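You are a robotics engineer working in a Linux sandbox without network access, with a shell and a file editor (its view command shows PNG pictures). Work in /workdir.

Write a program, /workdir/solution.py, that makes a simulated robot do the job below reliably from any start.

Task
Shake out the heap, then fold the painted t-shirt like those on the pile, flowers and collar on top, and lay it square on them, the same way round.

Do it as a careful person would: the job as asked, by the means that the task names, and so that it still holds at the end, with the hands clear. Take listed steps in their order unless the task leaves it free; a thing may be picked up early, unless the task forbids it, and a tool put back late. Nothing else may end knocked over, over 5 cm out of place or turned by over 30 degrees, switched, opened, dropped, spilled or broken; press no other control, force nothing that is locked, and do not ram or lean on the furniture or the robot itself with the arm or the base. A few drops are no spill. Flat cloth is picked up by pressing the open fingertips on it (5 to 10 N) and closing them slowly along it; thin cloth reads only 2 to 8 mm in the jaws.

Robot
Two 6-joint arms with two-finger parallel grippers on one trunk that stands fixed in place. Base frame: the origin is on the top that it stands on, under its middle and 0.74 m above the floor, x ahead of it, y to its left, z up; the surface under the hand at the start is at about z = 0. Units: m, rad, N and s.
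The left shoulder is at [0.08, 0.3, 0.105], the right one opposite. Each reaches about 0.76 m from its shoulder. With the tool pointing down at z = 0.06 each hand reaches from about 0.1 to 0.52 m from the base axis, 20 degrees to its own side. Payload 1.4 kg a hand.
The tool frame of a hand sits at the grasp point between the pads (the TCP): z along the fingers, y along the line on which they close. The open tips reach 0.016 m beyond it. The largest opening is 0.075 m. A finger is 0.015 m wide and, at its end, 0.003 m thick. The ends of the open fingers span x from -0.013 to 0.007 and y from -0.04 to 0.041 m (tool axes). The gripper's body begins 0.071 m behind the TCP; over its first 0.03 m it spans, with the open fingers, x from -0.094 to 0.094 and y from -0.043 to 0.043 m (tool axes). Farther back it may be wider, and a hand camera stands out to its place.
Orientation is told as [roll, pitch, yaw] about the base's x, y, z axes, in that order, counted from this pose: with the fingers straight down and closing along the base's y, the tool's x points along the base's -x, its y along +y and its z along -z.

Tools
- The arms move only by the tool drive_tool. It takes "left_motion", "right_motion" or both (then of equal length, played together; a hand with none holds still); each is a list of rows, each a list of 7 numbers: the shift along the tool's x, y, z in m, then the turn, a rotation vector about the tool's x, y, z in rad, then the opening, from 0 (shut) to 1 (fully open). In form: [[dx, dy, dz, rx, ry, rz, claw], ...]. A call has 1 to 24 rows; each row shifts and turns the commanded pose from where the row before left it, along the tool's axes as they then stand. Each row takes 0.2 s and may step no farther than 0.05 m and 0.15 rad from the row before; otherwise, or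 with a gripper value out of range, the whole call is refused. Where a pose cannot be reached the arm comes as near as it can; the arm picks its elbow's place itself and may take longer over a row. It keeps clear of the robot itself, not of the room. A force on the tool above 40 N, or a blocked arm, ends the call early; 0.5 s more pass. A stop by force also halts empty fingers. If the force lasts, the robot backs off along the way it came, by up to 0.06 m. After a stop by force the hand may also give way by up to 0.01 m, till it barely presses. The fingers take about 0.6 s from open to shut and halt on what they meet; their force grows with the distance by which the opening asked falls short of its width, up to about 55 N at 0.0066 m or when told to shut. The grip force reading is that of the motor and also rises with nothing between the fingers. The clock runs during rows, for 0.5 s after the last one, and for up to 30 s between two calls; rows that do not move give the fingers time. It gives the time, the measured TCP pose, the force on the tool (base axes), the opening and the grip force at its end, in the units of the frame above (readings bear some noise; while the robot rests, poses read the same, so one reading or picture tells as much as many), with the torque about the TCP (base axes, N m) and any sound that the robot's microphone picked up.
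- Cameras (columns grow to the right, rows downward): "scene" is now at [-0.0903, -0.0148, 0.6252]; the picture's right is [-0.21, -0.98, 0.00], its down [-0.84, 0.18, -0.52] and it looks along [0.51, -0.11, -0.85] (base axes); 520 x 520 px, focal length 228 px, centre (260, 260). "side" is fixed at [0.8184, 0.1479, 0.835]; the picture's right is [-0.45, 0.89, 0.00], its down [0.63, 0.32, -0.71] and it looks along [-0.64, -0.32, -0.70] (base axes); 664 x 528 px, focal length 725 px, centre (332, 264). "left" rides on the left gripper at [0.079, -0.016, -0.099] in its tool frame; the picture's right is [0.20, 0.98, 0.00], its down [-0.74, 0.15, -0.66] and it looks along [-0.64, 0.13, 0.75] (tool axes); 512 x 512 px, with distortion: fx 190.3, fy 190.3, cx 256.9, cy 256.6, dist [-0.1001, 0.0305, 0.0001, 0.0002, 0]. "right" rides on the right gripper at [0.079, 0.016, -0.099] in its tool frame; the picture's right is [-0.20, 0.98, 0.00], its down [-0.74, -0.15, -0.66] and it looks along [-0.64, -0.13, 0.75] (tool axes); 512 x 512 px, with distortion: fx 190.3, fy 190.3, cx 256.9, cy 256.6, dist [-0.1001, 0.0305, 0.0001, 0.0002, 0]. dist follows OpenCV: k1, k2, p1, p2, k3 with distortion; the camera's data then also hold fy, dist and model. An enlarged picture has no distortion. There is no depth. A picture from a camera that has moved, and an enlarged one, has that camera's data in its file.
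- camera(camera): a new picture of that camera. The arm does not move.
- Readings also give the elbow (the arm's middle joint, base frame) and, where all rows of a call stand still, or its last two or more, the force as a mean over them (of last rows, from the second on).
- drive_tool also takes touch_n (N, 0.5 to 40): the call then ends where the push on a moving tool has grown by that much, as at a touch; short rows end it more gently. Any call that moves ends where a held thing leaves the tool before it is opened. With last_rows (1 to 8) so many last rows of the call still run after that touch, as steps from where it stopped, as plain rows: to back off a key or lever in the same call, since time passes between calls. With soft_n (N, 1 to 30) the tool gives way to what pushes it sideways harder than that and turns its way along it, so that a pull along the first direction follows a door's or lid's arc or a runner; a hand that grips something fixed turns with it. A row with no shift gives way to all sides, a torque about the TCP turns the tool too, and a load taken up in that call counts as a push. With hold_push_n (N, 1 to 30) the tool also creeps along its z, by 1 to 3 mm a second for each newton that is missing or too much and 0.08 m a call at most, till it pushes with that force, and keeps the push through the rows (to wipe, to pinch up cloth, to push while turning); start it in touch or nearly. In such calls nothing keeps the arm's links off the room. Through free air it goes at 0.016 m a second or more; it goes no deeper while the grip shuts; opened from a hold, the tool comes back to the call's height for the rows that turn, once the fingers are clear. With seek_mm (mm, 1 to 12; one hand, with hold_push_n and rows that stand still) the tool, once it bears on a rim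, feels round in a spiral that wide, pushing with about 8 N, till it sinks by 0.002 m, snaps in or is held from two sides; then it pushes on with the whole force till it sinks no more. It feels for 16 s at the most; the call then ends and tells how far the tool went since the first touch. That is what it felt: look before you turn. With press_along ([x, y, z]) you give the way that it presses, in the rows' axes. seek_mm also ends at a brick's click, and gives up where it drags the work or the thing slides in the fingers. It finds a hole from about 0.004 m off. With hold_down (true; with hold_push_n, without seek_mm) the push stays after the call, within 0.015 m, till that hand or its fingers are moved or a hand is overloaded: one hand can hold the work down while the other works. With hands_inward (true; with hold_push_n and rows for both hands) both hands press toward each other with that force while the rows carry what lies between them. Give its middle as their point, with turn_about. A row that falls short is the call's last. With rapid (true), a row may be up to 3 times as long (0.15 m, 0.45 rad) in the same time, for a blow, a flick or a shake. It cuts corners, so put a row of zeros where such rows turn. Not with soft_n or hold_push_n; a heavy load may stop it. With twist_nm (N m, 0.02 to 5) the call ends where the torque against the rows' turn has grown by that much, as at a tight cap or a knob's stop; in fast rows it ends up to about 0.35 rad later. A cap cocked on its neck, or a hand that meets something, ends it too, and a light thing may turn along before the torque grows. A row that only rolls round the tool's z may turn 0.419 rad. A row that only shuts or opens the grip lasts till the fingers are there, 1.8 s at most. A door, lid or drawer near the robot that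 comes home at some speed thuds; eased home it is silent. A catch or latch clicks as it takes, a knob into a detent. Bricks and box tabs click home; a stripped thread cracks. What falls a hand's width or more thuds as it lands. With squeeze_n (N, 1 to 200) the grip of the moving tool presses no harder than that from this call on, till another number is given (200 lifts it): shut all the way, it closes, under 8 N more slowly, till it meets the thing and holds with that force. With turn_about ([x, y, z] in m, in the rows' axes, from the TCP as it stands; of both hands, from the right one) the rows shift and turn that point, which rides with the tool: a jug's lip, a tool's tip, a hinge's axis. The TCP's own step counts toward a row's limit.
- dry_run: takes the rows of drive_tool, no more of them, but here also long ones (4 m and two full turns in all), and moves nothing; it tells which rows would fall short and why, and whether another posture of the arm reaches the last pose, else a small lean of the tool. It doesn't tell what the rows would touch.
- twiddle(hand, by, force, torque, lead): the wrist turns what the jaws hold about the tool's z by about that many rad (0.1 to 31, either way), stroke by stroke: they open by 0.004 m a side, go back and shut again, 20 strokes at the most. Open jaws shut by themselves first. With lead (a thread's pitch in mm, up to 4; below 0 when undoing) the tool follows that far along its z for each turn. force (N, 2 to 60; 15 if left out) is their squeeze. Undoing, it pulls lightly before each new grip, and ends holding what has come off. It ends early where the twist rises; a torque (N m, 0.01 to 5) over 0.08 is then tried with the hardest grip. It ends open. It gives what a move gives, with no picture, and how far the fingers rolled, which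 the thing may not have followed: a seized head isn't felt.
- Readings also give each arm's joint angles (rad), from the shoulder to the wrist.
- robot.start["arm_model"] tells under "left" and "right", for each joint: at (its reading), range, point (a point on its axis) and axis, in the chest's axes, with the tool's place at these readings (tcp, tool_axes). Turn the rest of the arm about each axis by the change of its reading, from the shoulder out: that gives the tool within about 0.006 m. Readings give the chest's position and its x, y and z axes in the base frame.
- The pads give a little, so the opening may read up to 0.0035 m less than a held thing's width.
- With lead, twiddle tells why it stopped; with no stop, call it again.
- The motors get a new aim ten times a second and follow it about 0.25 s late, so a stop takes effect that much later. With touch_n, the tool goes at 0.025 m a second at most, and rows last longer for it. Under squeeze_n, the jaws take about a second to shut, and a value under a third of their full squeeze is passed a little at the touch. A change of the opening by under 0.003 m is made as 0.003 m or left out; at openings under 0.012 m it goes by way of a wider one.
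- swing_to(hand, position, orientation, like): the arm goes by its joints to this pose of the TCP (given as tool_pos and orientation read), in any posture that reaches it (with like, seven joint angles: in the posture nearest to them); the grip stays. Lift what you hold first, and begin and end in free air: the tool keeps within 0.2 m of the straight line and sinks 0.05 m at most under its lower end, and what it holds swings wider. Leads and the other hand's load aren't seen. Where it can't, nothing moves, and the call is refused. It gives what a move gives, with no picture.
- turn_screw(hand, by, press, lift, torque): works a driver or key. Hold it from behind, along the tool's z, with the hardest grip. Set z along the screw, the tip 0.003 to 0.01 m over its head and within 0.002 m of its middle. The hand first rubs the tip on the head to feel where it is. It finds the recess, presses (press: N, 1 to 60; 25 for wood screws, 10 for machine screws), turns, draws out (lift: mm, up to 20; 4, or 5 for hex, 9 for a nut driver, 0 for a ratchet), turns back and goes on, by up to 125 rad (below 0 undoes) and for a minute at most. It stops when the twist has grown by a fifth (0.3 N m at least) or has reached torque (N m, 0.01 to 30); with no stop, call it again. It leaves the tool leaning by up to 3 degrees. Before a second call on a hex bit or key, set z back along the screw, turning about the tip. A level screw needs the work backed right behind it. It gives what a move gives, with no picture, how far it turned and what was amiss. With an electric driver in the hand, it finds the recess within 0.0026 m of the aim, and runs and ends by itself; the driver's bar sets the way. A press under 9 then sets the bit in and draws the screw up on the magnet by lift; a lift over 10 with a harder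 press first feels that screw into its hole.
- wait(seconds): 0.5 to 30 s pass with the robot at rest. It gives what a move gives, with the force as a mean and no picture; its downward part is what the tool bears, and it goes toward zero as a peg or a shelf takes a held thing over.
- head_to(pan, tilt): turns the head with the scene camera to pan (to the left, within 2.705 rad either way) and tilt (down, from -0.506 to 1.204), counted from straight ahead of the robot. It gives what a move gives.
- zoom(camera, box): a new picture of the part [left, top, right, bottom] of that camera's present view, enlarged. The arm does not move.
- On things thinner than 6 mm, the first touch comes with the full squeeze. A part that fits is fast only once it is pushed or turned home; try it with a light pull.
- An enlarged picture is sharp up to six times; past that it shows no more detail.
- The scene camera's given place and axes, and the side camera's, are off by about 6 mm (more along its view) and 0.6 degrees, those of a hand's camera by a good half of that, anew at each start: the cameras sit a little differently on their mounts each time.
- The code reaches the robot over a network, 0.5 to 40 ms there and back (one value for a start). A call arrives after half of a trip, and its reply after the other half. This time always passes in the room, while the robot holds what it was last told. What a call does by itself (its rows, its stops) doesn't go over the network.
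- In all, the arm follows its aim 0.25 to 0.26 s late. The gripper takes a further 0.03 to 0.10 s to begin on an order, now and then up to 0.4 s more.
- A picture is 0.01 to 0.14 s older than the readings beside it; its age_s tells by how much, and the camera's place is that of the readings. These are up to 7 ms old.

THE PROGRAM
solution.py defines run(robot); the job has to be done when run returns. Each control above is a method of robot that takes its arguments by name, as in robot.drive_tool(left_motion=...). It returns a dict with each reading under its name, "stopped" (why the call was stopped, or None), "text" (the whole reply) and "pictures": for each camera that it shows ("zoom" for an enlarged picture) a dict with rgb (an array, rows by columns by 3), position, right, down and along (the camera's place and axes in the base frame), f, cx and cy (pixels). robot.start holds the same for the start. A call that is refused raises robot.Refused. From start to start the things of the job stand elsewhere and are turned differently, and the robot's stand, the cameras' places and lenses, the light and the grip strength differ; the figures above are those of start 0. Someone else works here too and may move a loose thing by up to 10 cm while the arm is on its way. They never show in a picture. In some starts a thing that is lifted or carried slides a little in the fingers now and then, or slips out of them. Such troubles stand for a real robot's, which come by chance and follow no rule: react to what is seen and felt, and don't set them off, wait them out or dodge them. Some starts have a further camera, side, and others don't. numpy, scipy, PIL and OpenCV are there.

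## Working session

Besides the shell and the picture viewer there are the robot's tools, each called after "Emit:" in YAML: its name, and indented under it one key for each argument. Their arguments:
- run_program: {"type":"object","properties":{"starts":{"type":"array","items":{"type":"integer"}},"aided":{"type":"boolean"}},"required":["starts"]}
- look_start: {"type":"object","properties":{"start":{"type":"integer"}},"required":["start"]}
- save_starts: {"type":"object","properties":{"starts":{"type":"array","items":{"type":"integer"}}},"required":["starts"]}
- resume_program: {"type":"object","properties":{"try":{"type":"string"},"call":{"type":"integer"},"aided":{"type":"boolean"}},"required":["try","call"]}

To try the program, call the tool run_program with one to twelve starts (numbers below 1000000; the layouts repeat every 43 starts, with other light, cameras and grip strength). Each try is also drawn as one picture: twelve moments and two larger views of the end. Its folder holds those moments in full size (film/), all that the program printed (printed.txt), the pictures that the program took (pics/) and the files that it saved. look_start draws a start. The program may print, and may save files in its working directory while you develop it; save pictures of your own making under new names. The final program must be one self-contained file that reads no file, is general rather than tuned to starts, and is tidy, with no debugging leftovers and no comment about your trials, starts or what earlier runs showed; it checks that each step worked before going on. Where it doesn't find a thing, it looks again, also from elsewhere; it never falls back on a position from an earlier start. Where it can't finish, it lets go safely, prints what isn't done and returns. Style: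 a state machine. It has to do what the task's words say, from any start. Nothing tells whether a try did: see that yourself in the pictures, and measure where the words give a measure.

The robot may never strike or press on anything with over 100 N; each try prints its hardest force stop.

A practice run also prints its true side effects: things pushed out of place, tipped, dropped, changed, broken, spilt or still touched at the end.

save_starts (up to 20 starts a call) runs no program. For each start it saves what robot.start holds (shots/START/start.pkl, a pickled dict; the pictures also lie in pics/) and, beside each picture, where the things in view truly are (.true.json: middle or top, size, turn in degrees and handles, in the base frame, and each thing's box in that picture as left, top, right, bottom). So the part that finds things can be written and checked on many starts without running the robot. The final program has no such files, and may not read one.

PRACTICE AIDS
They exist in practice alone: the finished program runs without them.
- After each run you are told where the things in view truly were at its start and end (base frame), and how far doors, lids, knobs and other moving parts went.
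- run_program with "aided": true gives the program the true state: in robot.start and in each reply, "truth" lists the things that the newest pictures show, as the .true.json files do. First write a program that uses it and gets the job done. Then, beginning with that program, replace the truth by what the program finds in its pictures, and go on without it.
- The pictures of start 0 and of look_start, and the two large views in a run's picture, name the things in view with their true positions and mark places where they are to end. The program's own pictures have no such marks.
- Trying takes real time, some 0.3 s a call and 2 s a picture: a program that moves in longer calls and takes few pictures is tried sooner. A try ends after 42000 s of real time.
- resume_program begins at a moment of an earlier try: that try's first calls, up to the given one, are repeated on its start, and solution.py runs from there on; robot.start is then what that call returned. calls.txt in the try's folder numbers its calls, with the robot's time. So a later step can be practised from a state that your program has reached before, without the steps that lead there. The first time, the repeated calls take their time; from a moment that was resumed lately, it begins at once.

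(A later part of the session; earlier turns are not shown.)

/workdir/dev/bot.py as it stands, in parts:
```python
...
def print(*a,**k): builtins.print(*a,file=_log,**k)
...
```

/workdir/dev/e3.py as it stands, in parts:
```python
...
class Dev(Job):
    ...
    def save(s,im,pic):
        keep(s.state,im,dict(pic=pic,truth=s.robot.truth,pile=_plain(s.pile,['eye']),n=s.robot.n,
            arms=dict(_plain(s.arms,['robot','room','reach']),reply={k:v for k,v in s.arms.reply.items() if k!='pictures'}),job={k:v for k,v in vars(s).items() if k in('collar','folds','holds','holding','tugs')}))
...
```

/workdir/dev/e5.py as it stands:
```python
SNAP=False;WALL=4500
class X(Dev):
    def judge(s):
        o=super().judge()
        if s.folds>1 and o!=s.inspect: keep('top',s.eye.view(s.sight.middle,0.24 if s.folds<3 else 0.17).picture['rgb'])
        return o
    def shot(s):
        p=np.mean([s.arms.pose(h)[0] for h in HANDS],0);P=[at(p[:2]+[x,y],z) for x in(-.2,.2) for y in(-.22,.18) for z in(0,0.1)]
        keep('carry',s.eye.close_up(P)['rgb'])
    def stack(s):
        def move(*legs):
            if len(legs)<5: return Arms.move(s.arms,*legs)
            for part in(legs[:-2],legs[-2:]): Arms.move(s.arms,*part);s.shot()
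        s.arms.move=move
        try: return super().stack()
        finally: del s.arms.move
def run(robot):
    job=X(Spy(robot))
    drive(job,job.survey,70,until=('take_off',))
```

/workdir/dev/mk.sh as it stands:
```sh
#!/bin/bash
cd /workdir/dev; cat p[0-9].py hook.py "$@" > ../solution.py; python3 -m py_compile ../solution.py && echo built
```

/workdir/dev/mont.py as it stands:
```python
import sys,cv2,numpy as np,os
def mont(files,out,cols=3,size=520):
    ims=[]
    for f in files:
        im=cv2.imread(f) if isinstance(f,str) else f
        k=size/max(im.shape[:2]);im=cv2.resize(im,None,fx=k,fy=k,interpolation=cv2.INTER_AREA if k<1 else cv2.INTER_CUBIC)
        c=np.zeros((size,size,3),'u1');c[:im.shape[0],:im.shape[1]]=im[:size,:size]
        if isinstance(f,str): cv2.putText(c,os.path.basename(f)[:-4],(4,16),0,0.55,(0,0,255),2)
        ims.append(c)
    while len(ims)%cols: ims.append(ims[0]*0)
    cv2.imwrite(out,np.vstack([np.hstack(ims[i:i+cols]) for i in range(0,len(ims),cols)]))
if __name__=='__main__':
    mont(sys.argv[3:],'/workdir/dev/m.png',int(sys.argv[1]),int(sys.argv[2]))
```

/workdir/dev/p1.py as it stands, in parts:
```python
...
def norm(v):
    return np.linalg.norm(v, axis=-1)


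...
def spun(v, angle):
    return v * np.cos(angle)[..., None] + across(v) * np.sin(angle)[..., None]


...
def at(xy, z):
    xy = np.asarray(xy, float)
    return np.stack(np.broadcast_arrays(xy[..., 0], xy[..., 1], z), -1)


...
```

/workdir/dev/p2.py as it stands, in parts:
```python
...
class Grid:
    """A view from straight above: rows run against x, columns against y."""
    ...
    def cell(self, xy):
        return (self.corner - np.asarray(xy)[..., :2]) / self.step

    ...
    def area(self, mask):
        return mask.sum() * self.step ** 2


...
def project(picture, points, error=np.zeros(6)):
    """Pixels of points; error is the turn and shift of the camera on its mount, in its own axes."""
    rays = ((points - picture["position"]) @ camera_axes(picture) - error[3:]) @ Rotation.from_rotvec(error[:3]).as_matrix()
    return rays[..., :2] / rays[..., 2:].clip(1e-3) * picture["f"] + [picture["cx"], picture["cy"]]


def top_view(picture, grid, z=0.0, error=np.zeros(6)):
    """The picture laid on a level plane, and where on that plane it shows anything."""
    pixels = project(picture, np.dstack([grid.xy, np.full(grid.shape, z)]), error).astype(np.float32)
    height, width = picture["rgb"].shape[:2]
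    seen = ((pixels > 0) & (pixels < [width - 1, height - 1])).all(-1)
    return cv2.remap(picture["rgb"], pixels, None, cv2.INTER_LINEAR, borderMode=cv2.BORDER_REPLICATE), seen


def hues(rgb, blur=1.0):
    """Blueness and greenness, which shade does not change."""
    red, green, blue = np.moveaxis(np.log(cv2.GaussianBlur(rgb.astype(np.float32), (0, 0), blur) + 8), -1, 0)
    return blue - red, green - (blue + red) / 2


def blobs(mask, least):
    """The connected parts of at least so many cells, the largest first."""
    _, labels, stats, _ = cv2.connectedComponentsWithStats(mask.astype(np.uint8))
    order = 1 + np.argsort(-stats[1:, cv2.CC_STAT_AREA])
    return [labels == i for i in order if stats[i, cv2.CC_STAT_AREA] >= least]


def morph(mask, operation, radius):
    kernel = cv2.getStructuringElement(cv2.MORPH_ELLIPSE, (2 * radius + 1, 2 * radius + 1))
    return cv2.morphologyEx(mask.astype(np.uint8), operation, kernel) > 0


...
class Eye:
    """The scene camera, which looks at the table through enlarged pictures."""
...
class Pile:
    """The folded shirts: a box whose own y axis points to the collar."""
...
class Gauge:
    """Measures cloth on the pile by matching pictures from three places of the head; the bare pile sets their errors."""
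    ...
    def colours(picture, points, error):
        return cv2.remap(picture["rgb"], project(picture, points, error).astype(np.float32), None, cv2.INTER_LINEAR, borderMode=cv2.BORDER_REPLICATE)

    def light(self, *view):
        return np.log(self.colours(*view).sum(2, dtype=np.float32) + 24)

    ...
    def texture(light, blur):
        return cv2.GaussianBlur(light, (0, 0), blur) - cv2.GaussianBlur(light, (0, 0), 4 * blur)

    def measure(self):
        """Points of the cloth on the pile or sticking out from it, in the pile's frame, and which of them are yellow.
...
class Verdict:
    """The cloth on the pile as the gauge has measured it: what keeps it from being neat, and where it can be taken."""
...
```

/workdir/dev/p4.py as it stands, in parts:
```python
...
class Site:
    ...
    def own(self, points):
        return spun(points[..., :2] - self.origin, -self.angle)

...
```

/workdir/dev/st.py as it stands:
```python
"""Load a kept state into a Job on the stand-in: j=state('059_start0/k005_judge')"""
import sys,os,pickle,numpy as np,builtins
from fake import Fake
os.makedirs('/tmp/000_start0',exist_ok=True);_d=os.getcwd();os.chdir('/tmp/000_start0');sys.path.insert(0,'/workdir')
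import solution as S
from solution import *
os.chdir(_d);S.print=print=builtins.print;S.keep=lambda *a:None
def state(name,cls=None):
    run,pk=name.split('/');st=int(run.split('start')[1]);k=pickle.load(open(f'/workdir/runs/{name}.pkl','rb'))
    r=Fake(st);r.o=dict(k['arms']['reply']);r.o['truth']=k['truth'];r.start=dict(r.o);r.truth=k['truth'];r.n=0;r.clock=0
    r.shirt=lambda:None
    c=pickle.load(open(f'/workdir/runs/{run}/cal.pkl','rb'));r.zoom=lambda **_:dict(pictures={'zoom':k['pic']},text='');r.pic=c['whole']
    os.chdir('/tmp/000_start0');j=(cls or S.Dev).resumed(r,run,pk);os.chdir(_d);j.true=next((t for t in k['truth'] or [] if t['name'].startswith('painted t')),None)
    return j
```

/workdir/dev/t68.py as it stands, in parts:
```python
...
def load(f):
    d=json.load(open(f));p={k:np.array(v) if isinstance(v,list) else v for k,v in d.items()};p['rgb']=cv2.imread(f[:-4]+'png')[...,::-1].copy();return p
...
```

View /workdir/dev/m.png

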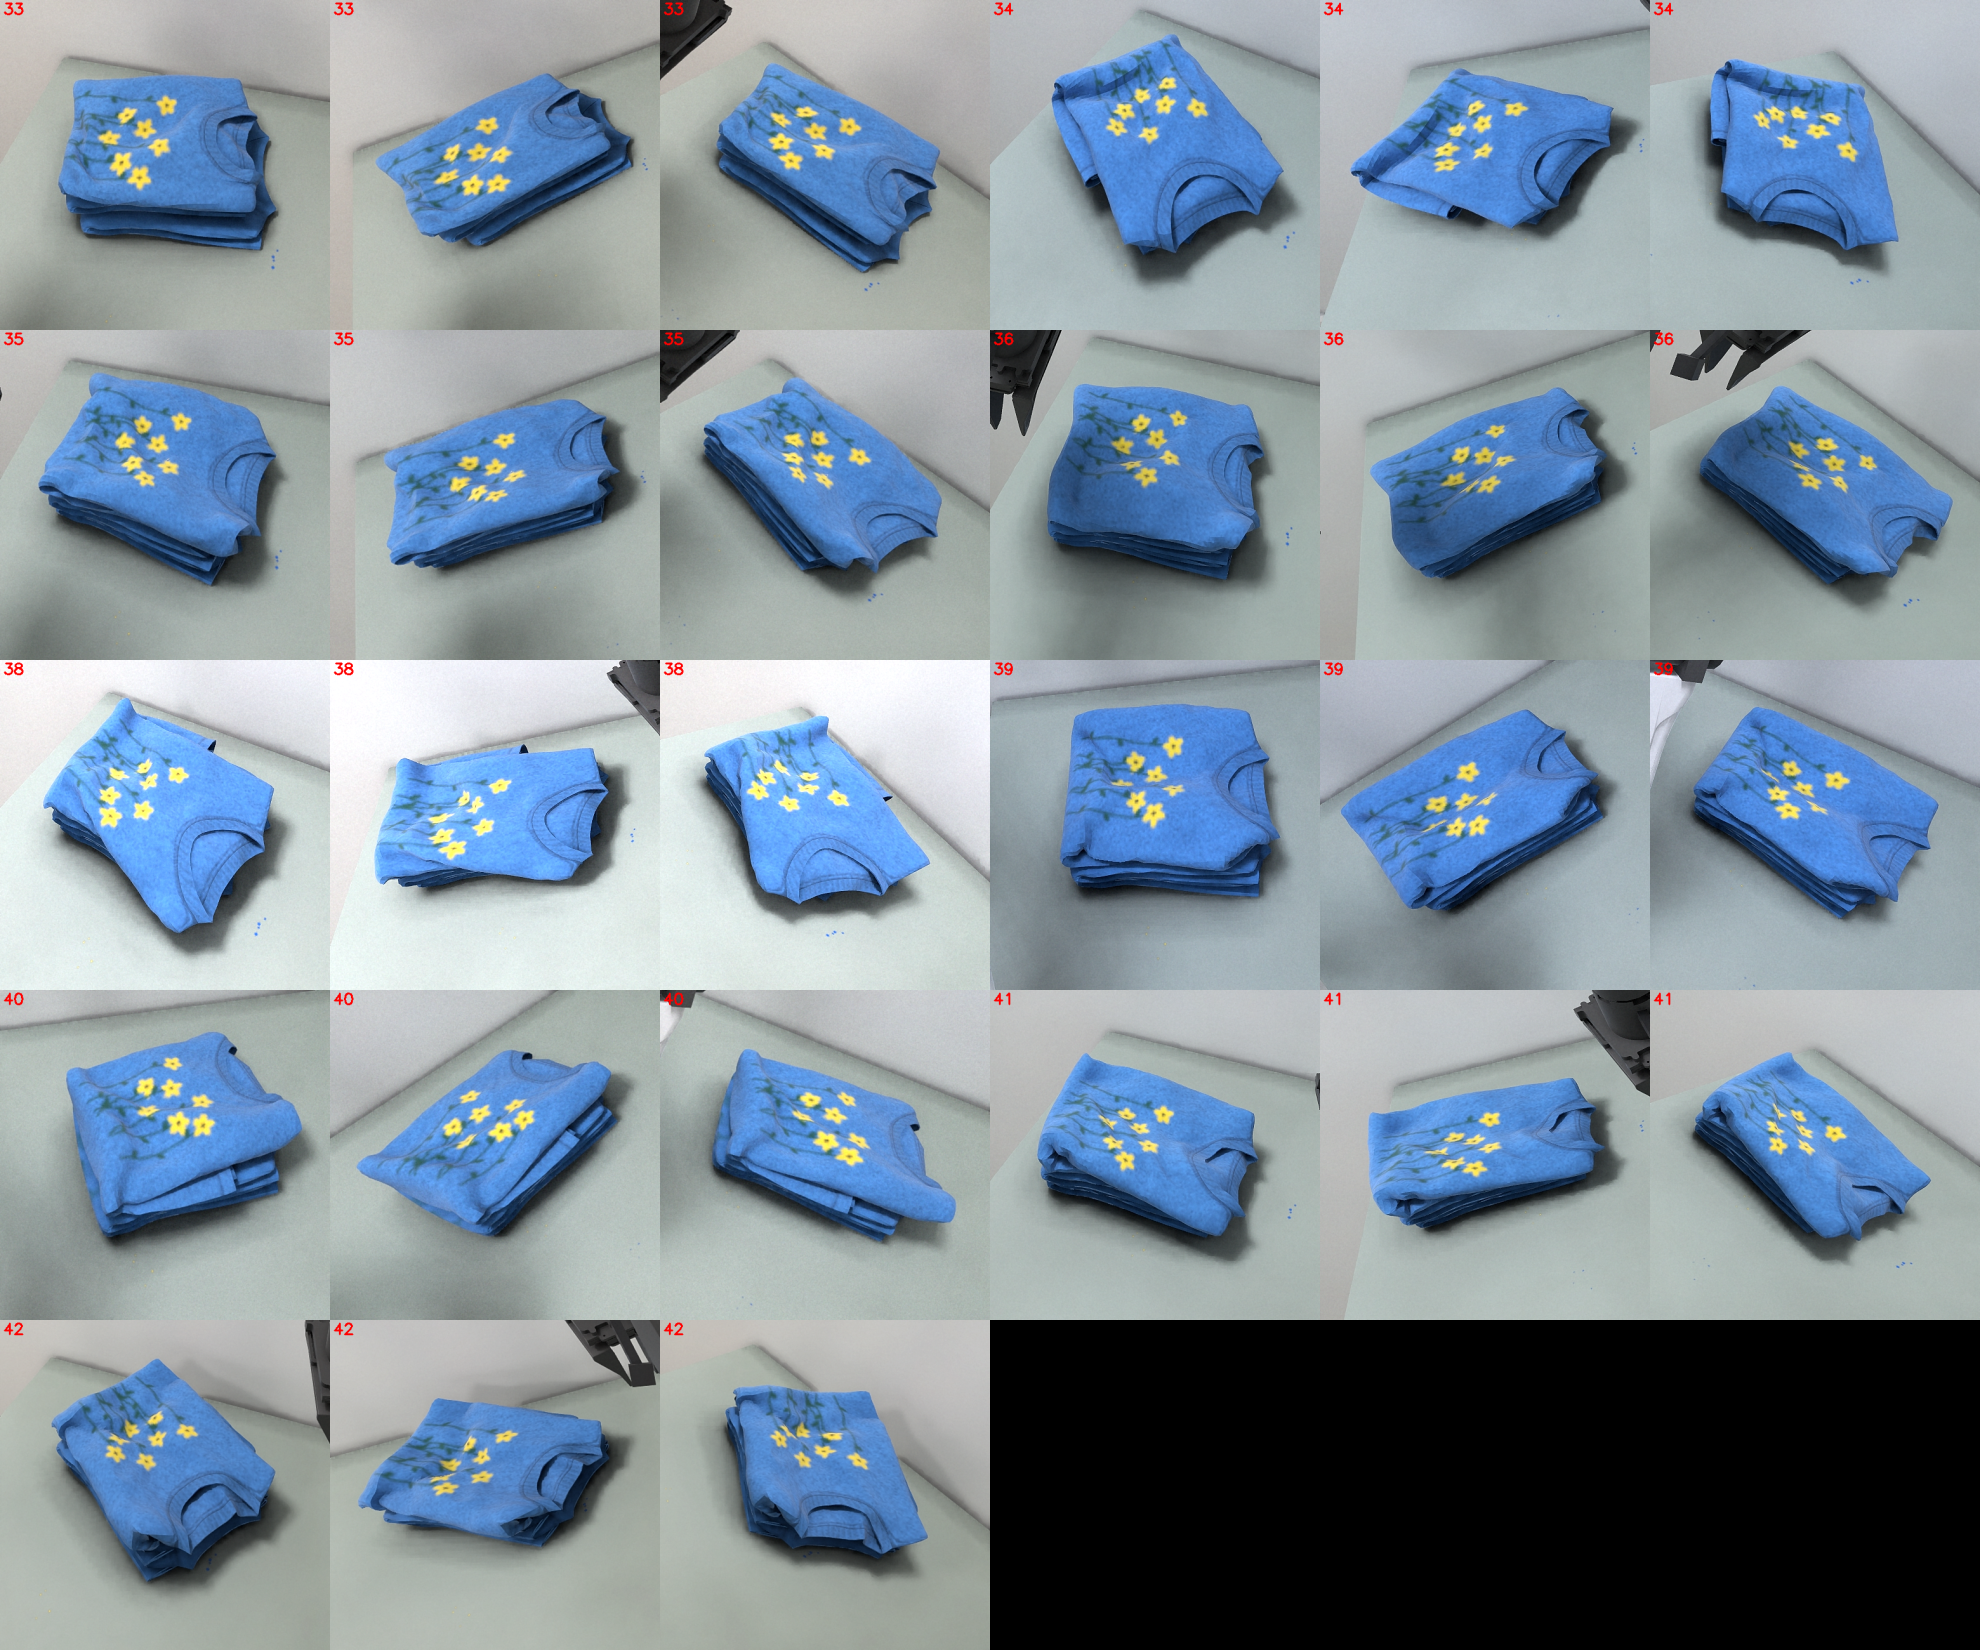

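```bash
cd /workdir/dev; cat > truth099.py <<'E'
# start: (top slab at start x,y,deg), (top slab at end), shirt middle, own corners, neck
T={33:((.565,.163,-167),(.588,.191,-165),(.573,.2),[[0.641,0.158],[0.587,0.132],[0.557,0.167],[0.643,0.154]],(.595,.092)),
34:((.56,-.178,112),(.562,-.179,113),(.56,-.167),[[0.537,-0.234],[0.509,-0.125],[0.499,-0.142],[0.52,-0.222]],(.44,-.205)),
35:((.552,.192,174),(.552,.192,174),(.553,.202),[[0.586,0.157],[0.533,0.164],[0.503,0.15],[0.625,0.139]],(.546,.074)),
36:((.502,.211,-169),(.503,.21,-169),(.505,.212),[[0.533,0.181],[0.464,0.15],[0.458,0.154],[0.588,0.125]],(.521,.093)),
38:((.573,-.227,133),(.573,-.227,133),(.576,-.213),[[0.596,-0.28],[0.558,-0.25],[0.497,-0.205],[0.547,-0.321]],(.452,-.267)),
39:((.394,.406,-141),(.394,.406,-141),(.395,.42),[[0.46,0.413],[0.418,0.356],[0.396,0.363],[0.512,0.41]],(.458,.312)),
40:((.408,.389,-126),(.408,.389,-126),(.406,.392),[[0.421,0.375],[0.422,0.334],[0.449,0.347],[0.476,0.389]],(.528,.348)),
41:((.658,-.341,142),(.658,-.341,142),(.658,-.328),[[0.68,-0.388],[0.622,-0.359],[0.59,-0.352],[0.648,-0.439]],(.556,-.411)),
42:((.573,-.311,106),(.574,-.311,106),(.583,-.307),[[0.555,-0.351],[0.539,-0.293],[0.504,-0.267],[0.521,-0.411]],(.46,-.336))}
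E
./mk.sh e3.py e5.py
cat > mkref.py <<'E'
"""flowers of the pile in the true slab's frame, from calibrated runs"""
from st import *
import glob
G=Gauge.GRID;acc=[]
for r in sorted(glob.glob('../runs/09[178]_*')):
    try: c=pickle.load(open(r+'/cal.pkl','rb'));d=pickle.load(open(r+'/k001_judge.pkl','rb'))
    except Exception: continue
    P=sorted([x for x in d['truth'] if x['name'].startswith('folded')],key=lambda x:-x['centre'][2])[0]
    cells=at(P['centre'][:2]+spun(G.xy,np.radians(np.array(P['yaw']))),0.042);rgb=Gauge.colours(d['pic'],cells,c['err'])
    b,g=hues(rgb);y=((b-c['tb']<-0.1)&(g>0.08)&(np.abs(G.xy)<0.09).all(-1));m=G.xy[y].mean(0);print(r,(1000*m).round(1),y.sum());acc.append((m,y))
M=np.median([m for m,_ in acc],0);print(M*1000)
ref=np.mean([ndimage.shift(y.astype(float),(m-M)/G.step,order=1) for m,y in acc],0);np.save('ref.npy',ref)
E
python3 mkref.py
```

```text
built
../runs/091_start1 [  0.8 -42.7] 1333
../runs/091_start13 [ -2.3 -44.1] 1308
../runs/091_start16 [ -7.1 -45.5] 1269
../runs/091_start17 [ -3.3 -39.5] 1283
../runs/091_start20 [ -3.9 -43.8] 1379
../runs/091_start22 [ -9.  -37.6] 1364
../runs/091_start24 [ -6.  -40.8] 1348
../runs/091_start5 [-13.4 -41.2] 1299
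../runs/091_start6 [  3.2 -42.6] 1323
../runs/091_start7 [ -2.1 -39.6] 1312
../runs/091_start8 [ -3.2 -42. ] 1320
../runs/091_start9 [  3.7 -42.1] 1271
../runs/097_start17 [ -1.9 -39.2] 1281
../runs/097_start19 [ -2.7 -41.9] 1282
../runs/097_start2 [  5.6 -37.5] 1410
../runs/097_start24 [ -4.8 -41.2] 1343
../runs/097_start29 [  3.8 -42.2] 1306
../runs/097_start4 [  4.  -41.4] 1159
../runs/097_start8 [ -4.4 -43.1] 1331
../runs/098_start0 [ -4.3 -38. ] 1113
../runs/098_start1 [ -1.1 -42.1] 1320
../runs/098_start11 [  4.2 -48.3] 1232
../runs/098_start16 [ -0.7 -44.2] 1253
../runs/098_start18 [ -6.8 -43.1] 1168
../runs/098_start3 [  0.1 -35. ] 1291
../runs/098_start32 [ -3.  -36.7] 1142
../runs/098_start7 [ -2.9 -37.6] 1321
[ -2.736 -41.854]
```

```bash
cd /workdir/dev; cat > meas.py <<'E'
"""measure the ends of a clean run against the true pile: meas.py 099"""
from st import *
import glob,json,importlib
from mont import mont
R=sys.argv[1];T=importlib.import_module('truth'+R).T;G=Gauge.GRID;ref=np.load('ref.npy').astype('f4')
def load(f):
    p={k:np.array(v) if isinstance(v,list) else v for k,v in json.load(open(f[:-3]+'json')).items()};p['rgb']=cv2.imread(f)[...,::-1].copy();return p
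def triples(run):
    fs=sorted(glob.glob(run+'/pics/*.png'),key=lambda f:int(f.split('/')[-1].split('_')[0]));k=''.join('z' if 'zoom' in f else 's' if 'scene' in f else '-' for f in fs)
    import re
    return [[fs[m.start()+i] for i in(1,3,5)] for m in re.finditer('szszszs',k)]
ims=[]
for s,(p0,p1,mid,oc,neck) in T.items():
    tr=triples(f'../runs/{R}_start{s}');first=[load(f) for f in tr[0]]
    cells=lambda p:at(np.array(p[:2])+spun(G.xy,np.radians(np.array(p[2]))),0.042)
    errs=[];top=(np.abs(G.xy)<[0.075,0.095]).all(-1);g=Gauge.__new__(Gauge)
    b,_=hues(Gauge.colours(first[0],cells(p0),np.zeros(6)));tb=np.median(b[b<np.percentile(b,40)])
    for pic in first:
        def yel(t,blur):
            b,gr=hues(Gauge.colours(pic,cells(p0),np.r_[0.01*(t-1),0,0,0]));y=(1/(1+np.exp((b-tb+0.1)*8)))*(1/(1+np.exp((0.12-gr)*40)))*(np.abs(G.xy)<0.1).all(-1)
            return cv2.GaussianBlur(y.astype('f4')-ref,(0,0),blur)[top]
        t=np.ones(3)
        for blur in(10,5,2): t=least_squares(yel,t,diff_step=0.03,max_nfev=10,args=(blur,)).x
        errs.append(np.r_[0.01*(t-1),0,0,0])
    for i in(1,2):
        f=lambda t:g.texture(g.light(first[i],cells(p0),errs[i]+np.r_[0.01*(t-1),0,0,0])-g.light(first[0],cells(p0),errs[0]),2)[top]
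        errs[i]=errs[i]+np.r_[0.01*(least_squares(f,np.ones(3),diff_step=0.03,max_nfev=8).x-1),0,0,0]
    for n,fs in list(enumerate(tr))[1 if 'all' in sys.argv else -1:]:
        last=[load(f) for f in fs];final=n==len(tr)-1
        pile=Pile.__new__(Pile);pile.middle,pile.angle,pile.size,pile.flowers=np.array(p1[:2]),np.radians(p1[2]),np.array([.189,.229]),np.array([[-.003,-.042]])
        eye=Eye.__new__(Eye);eye.table_blue=tb;g.eye,g.pile,g.errors=eye,pile,errs;g.pictures=lambda:(last,cells(p1),last[0]['position'])
        pts,y=g.measure();v=Verdict(pile,pts,y);own=lambda c:(np.array(c)-pile.middle)@pile.axes
        print(s,n,'off',(v.offsets*1000).round(),'size',((v.offsets[:2]+v.offsets[2:])*1000).round(),'bulge',(v.bulges*1000).round(),'fill',round(v.fill,2),'top',round(v.top,3),*(('mid',(own(mid)*1000).round(),'neck',(own(neck)*1000).round()) if final else ()))
        H=Grid((-0.16,0.16),(-0.16,0.16),0.002);o=np.argsort(pts[:,2]);k=np.round(H.cell(pts[o])).astype(int).clip(0,H.shape[0]-1)
        h=np.zeros(H.shape);h[k[:,0],k[:,1]]=pts[o,2];h=np.where(h>0,h,cv2.dilate(h,np.ones((3,3))))
        im=cv2.applyColorMap(((h-0.02)/0.09*255).clip(0,255).astype('u1'),cv2.COLORMAP_TURBO)*(h>0)[...,None];yy=k[y[o]];im[yy[:,0],yy[:,1]]=255;im=cv2.resize(im,None,fx=3,fy=3,interpolation=0)
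        Q=lambda c:np.round(3*H.cell(c)[...,::-1]+1).astype('i4');sq=np.array([[1,1],[1,-1],[-1,-1],[-1,1]])
        cv2.polylines(im,[Q(sq*pile.size/2)],True,(255,255,255),1);cv2.polylines(im,[Q(sq*(pile.size/2+0.025))],True,(0,0,255),1)
        if final: cv2.circle(im,Q(own(neck)).tolist(),4,(255,0,255),-1)
        cv2.putText(im,f'{s}.{n}',(5,22),0,0.8,(255,255,255),2);ims.append(im)
mont(ims,'m.png',5,390)
E
python3 meas.py 099 all
```

```text
33 1 off [ 33.  -9. -12.   5.] size [21. -4.] bulge [ 8. 10. 20.  3.] fill 1.0 top 0.08
33 2 off [  6.  -9. -22.  -2.] size [-16. -12.] bulge [15.  5.  5.  5.] fill 1.02 top 0.085 mid [ 12. -13.] neck [19. 97.]
34 1 off [3. 3. 1. 5.] size [4. 8.] bulge [10. 23.  5.  5.] fill 1.0 top 0.083
34 2 off [ 1. 10. -4. 10.] size [-4. 21.] bulge [10. 25.  5. 15.] fill 0.99 top 0.083
34 3 off [ 11.  -5.  -9. -10.] size [  1. -14.] bulge [ 7. 28. 12. 12.] fill 1.03 top 0.085 mid [12. -3.] neck [ 24. 122.]
35 1 off [ 3.  0. 10.  5.] size [13.  6.] bulge [ 8. 15.  8. 10.] fill 1.01 top 0.085 mid [  0. -10.] neck [ -6. 118.]
36 1 off [20. 28. -4. -2.] size [16. 26.] bulge [13. 10.  7.  5.] fill 1.01 top 0.08
36 2 off [ 8.  5.  6. -5.] size [14.  1.] bulge [17. 13.  2.  5.] fill 1.03 top 0.083 mid [-2. -2.] neck [  5. 118.]
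38 1 off [ 18.   8. -12.  10.] size [ 6. 18.] bulge [18. 15.  8. 10.] fill 1.0 top 0.08
38 2 off [ 18.   5. -14.  13.] size [ 3. 18.] bulge [28. 13.  5.  3.] fill 1.0 top 0.083
38 3 off [15.  3.  2.  8.] size [17. 11.] bulge [23. 13. 11.  5.] fill 0.98 top 0.085 mid [  8. -12.] neck [ 53. 116.]
39 1 off [-7.  8. 15. -7.] size [8. 1.] bulge [ 8. 20.  5.  8.] fill 1.01 top 0.087
39 2 off [-7. -5. 10.  3.] size [ 3. -2.] bulge [13. 13.  7.  5.] fill 1.02 top 0.09 mid [-10. -10.] neck [  9. 113.]
40 1 off [ 13. -20.  -7.   5.] size [  6. -14.] bulge [10. 15. 10.  5.] fill 1.03 top 0.085
40 2 off [11. -2.  3. -5.] size [14. -7.] bulge [ 7. 25. 17.  5.] fill 1.03 top 0.088 mid [-1. -3.] neck [-37. 121.]
41 1 off [15.  3. -9.  5.] size [6. 8.] bulge [13. 10. 12.  3.] fill 0.98 top 0.083 mid [  8. -10.] neck [ 37. 118.]
42 1 off [  3.  -5. -12.   8.] size [-9.  3.] bulge [10. 20. 18.  3.] fill 1.02 top 0.085
42 2 off [ 1.  5. -4.  6.] size [-4. 11.] bulge [12.  8.  5.  3.] fill 1.0 top 0.085 mid [  1. -10.] neck [  7. 116.]
```

View /workdir/dev/m.png

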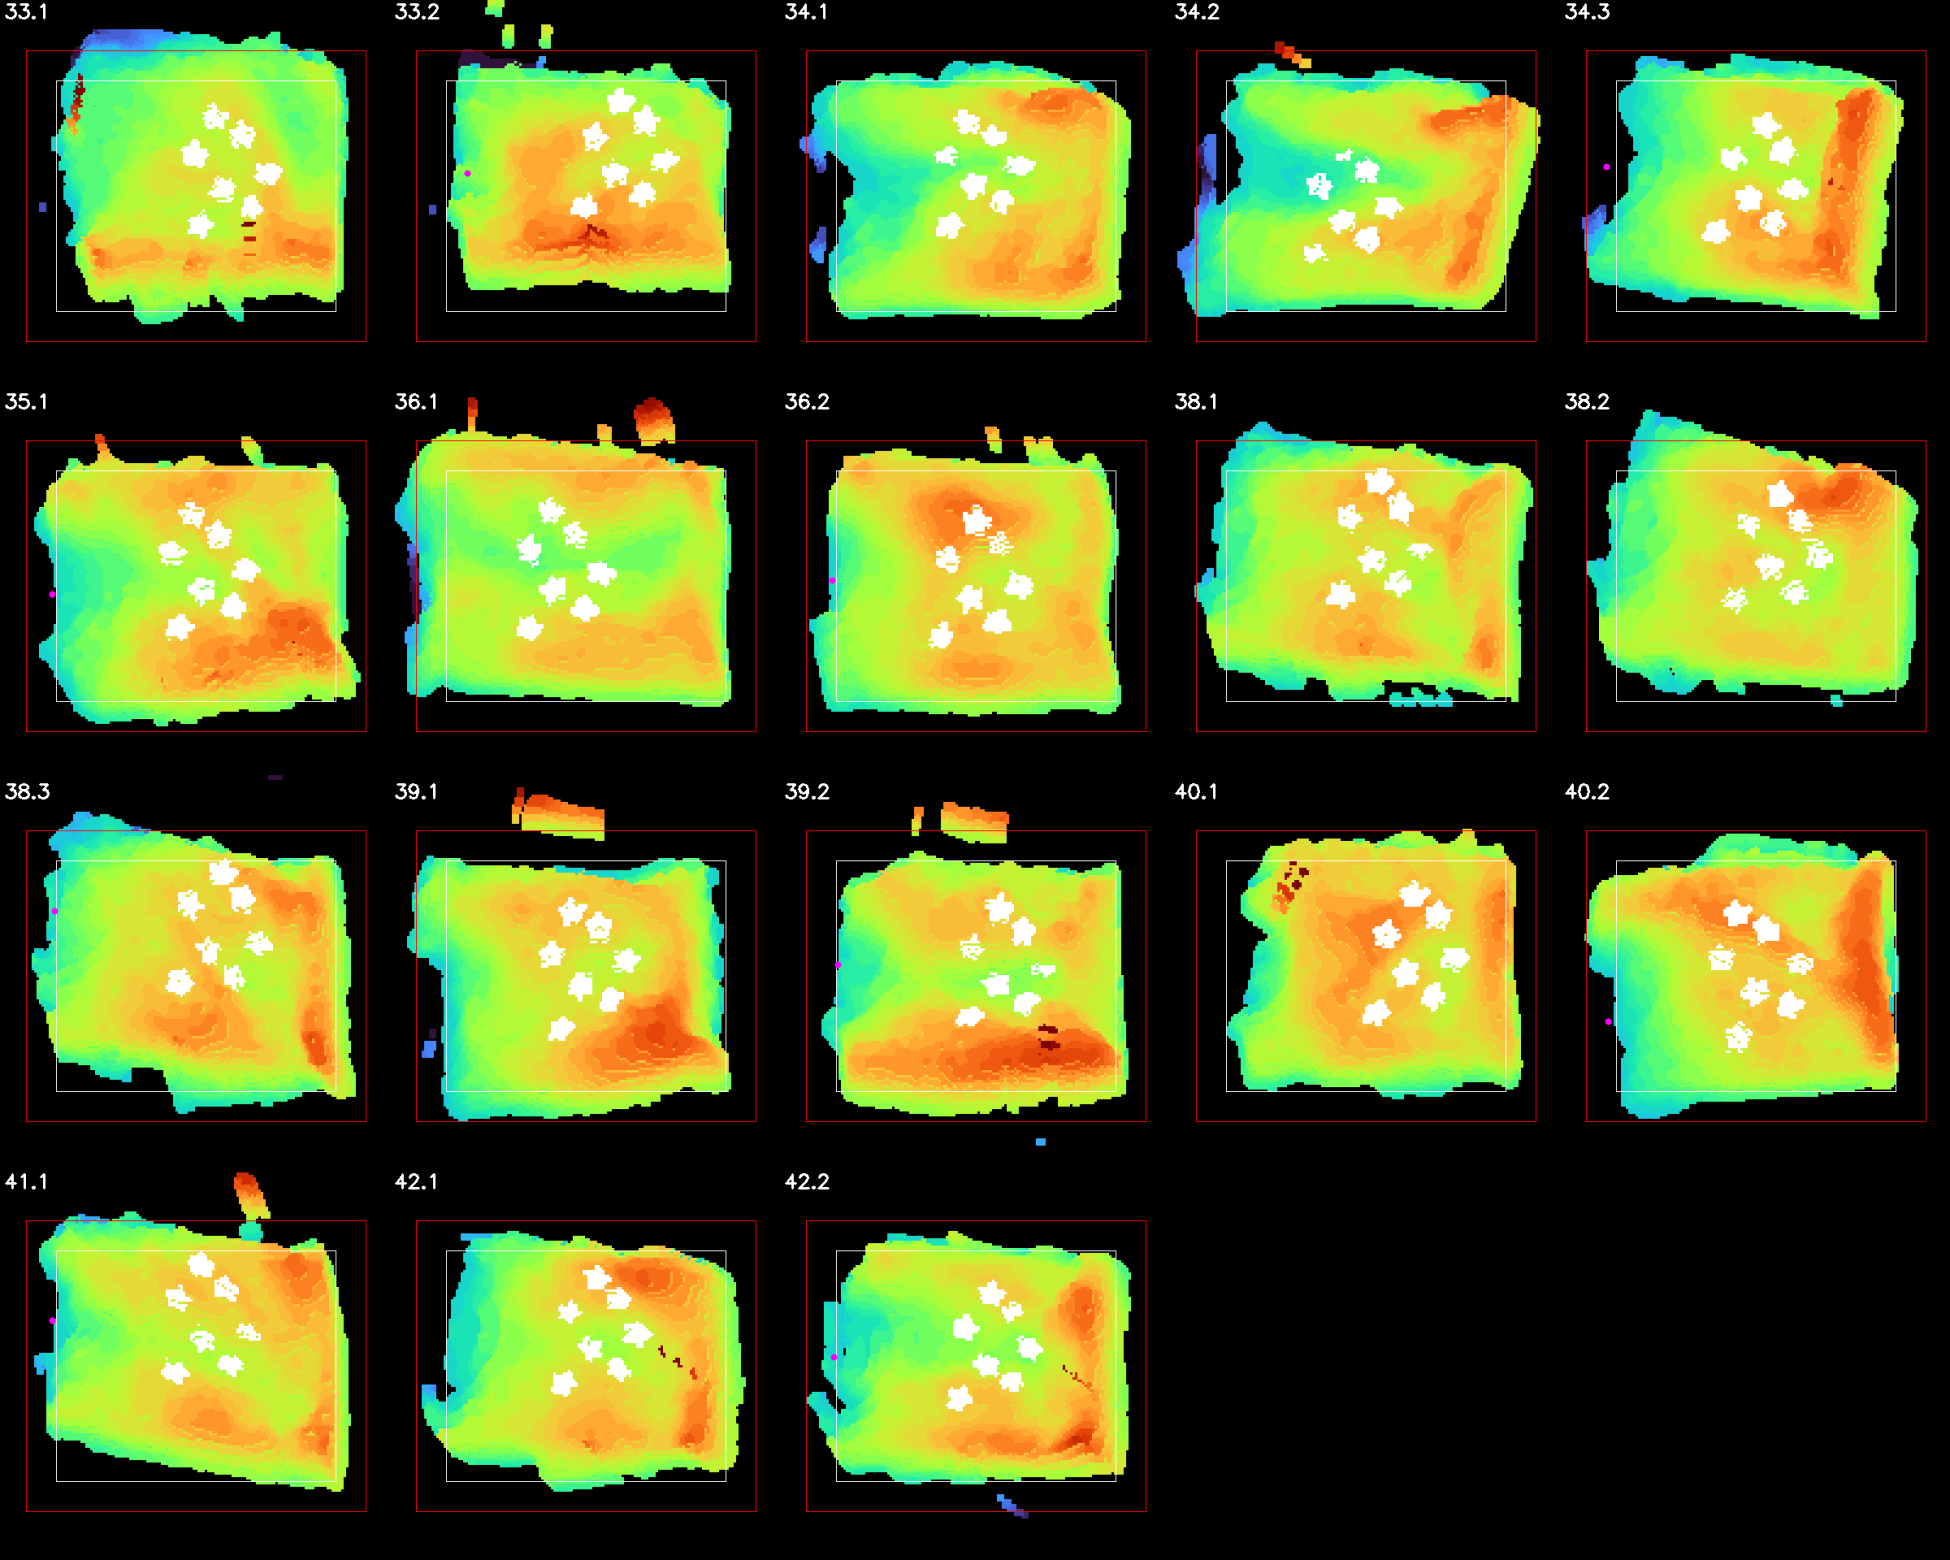

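```bash
cd /workdir/dev; cat > pre.py <<'E'
"""top views of the looks before each stacking in a clean run"""
from st import *
import glob,json,re
from mont import mont
def load(f):
    p={k:np.array(v) if isinstance(v,list) else v for k,v in json.load(open(f[:-3]+'json')).items()};p['rgb']=cv2.imread(f)[...,::-1].copy();return p
if __name__=='__main__':
  ims=[];g=Grid((0.05,0.55),(-0.4,0.28),0.0015)
  for run in sys.argv[1:]:
    fs=sorted(glob.glob(run+'/pics/*.png'),key=lambda f:int(f.split('/')[-1].split('_')[0]));k=''.join('z' if 'zoom' in f else 's' if 'scene' in f else '-' for f in fs)
    for n,m in list(enumerate(re.finditer('szszszs',k)))[1:]:
        got=[]
        for f in fs[m.start()-1:m.start()-7:-1]:
            im=top_view(load(f),g,0.015)[0];b,gr=hues(im);yel=((b<-0.2)&(gr>0.08))
            cl=blobs(morph((b>0.5)|yel,cv2.MORPH_OPEN,2),3000);c=min(cl,key=lambda c:norm(g.xy[c].mean(0)-[0.28,-0.05]));A=g.area(c);mid=g.xy[c].mean(0)
            r=0.24 if A>0.06 else 0.17;im=top_view(load(f),Grid((mid[0]-r,mid[0]+r),(mid[1]-r,mid[1]+r),r/150),0.015)[0]
            im=np.ascontiguousarray(np.clip(im[...,::-1]*1.25,0,255).astype('u1'));cv2.putText(im,run.split('start')[1]+f'.{n} '+f.split('/')[-1][:3],(5,22),0,0.7,(0,0,255),2);got.insert(0,im)
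            if A>0.06: break
        ims+=[got[0],got[1],got[-1]]
  mont(ims,'m.png',9,220)
E
python3 pre.py ../runs/099_start{33,34,35,36,38,39,40,41,42}
```

```text
(no output)
```

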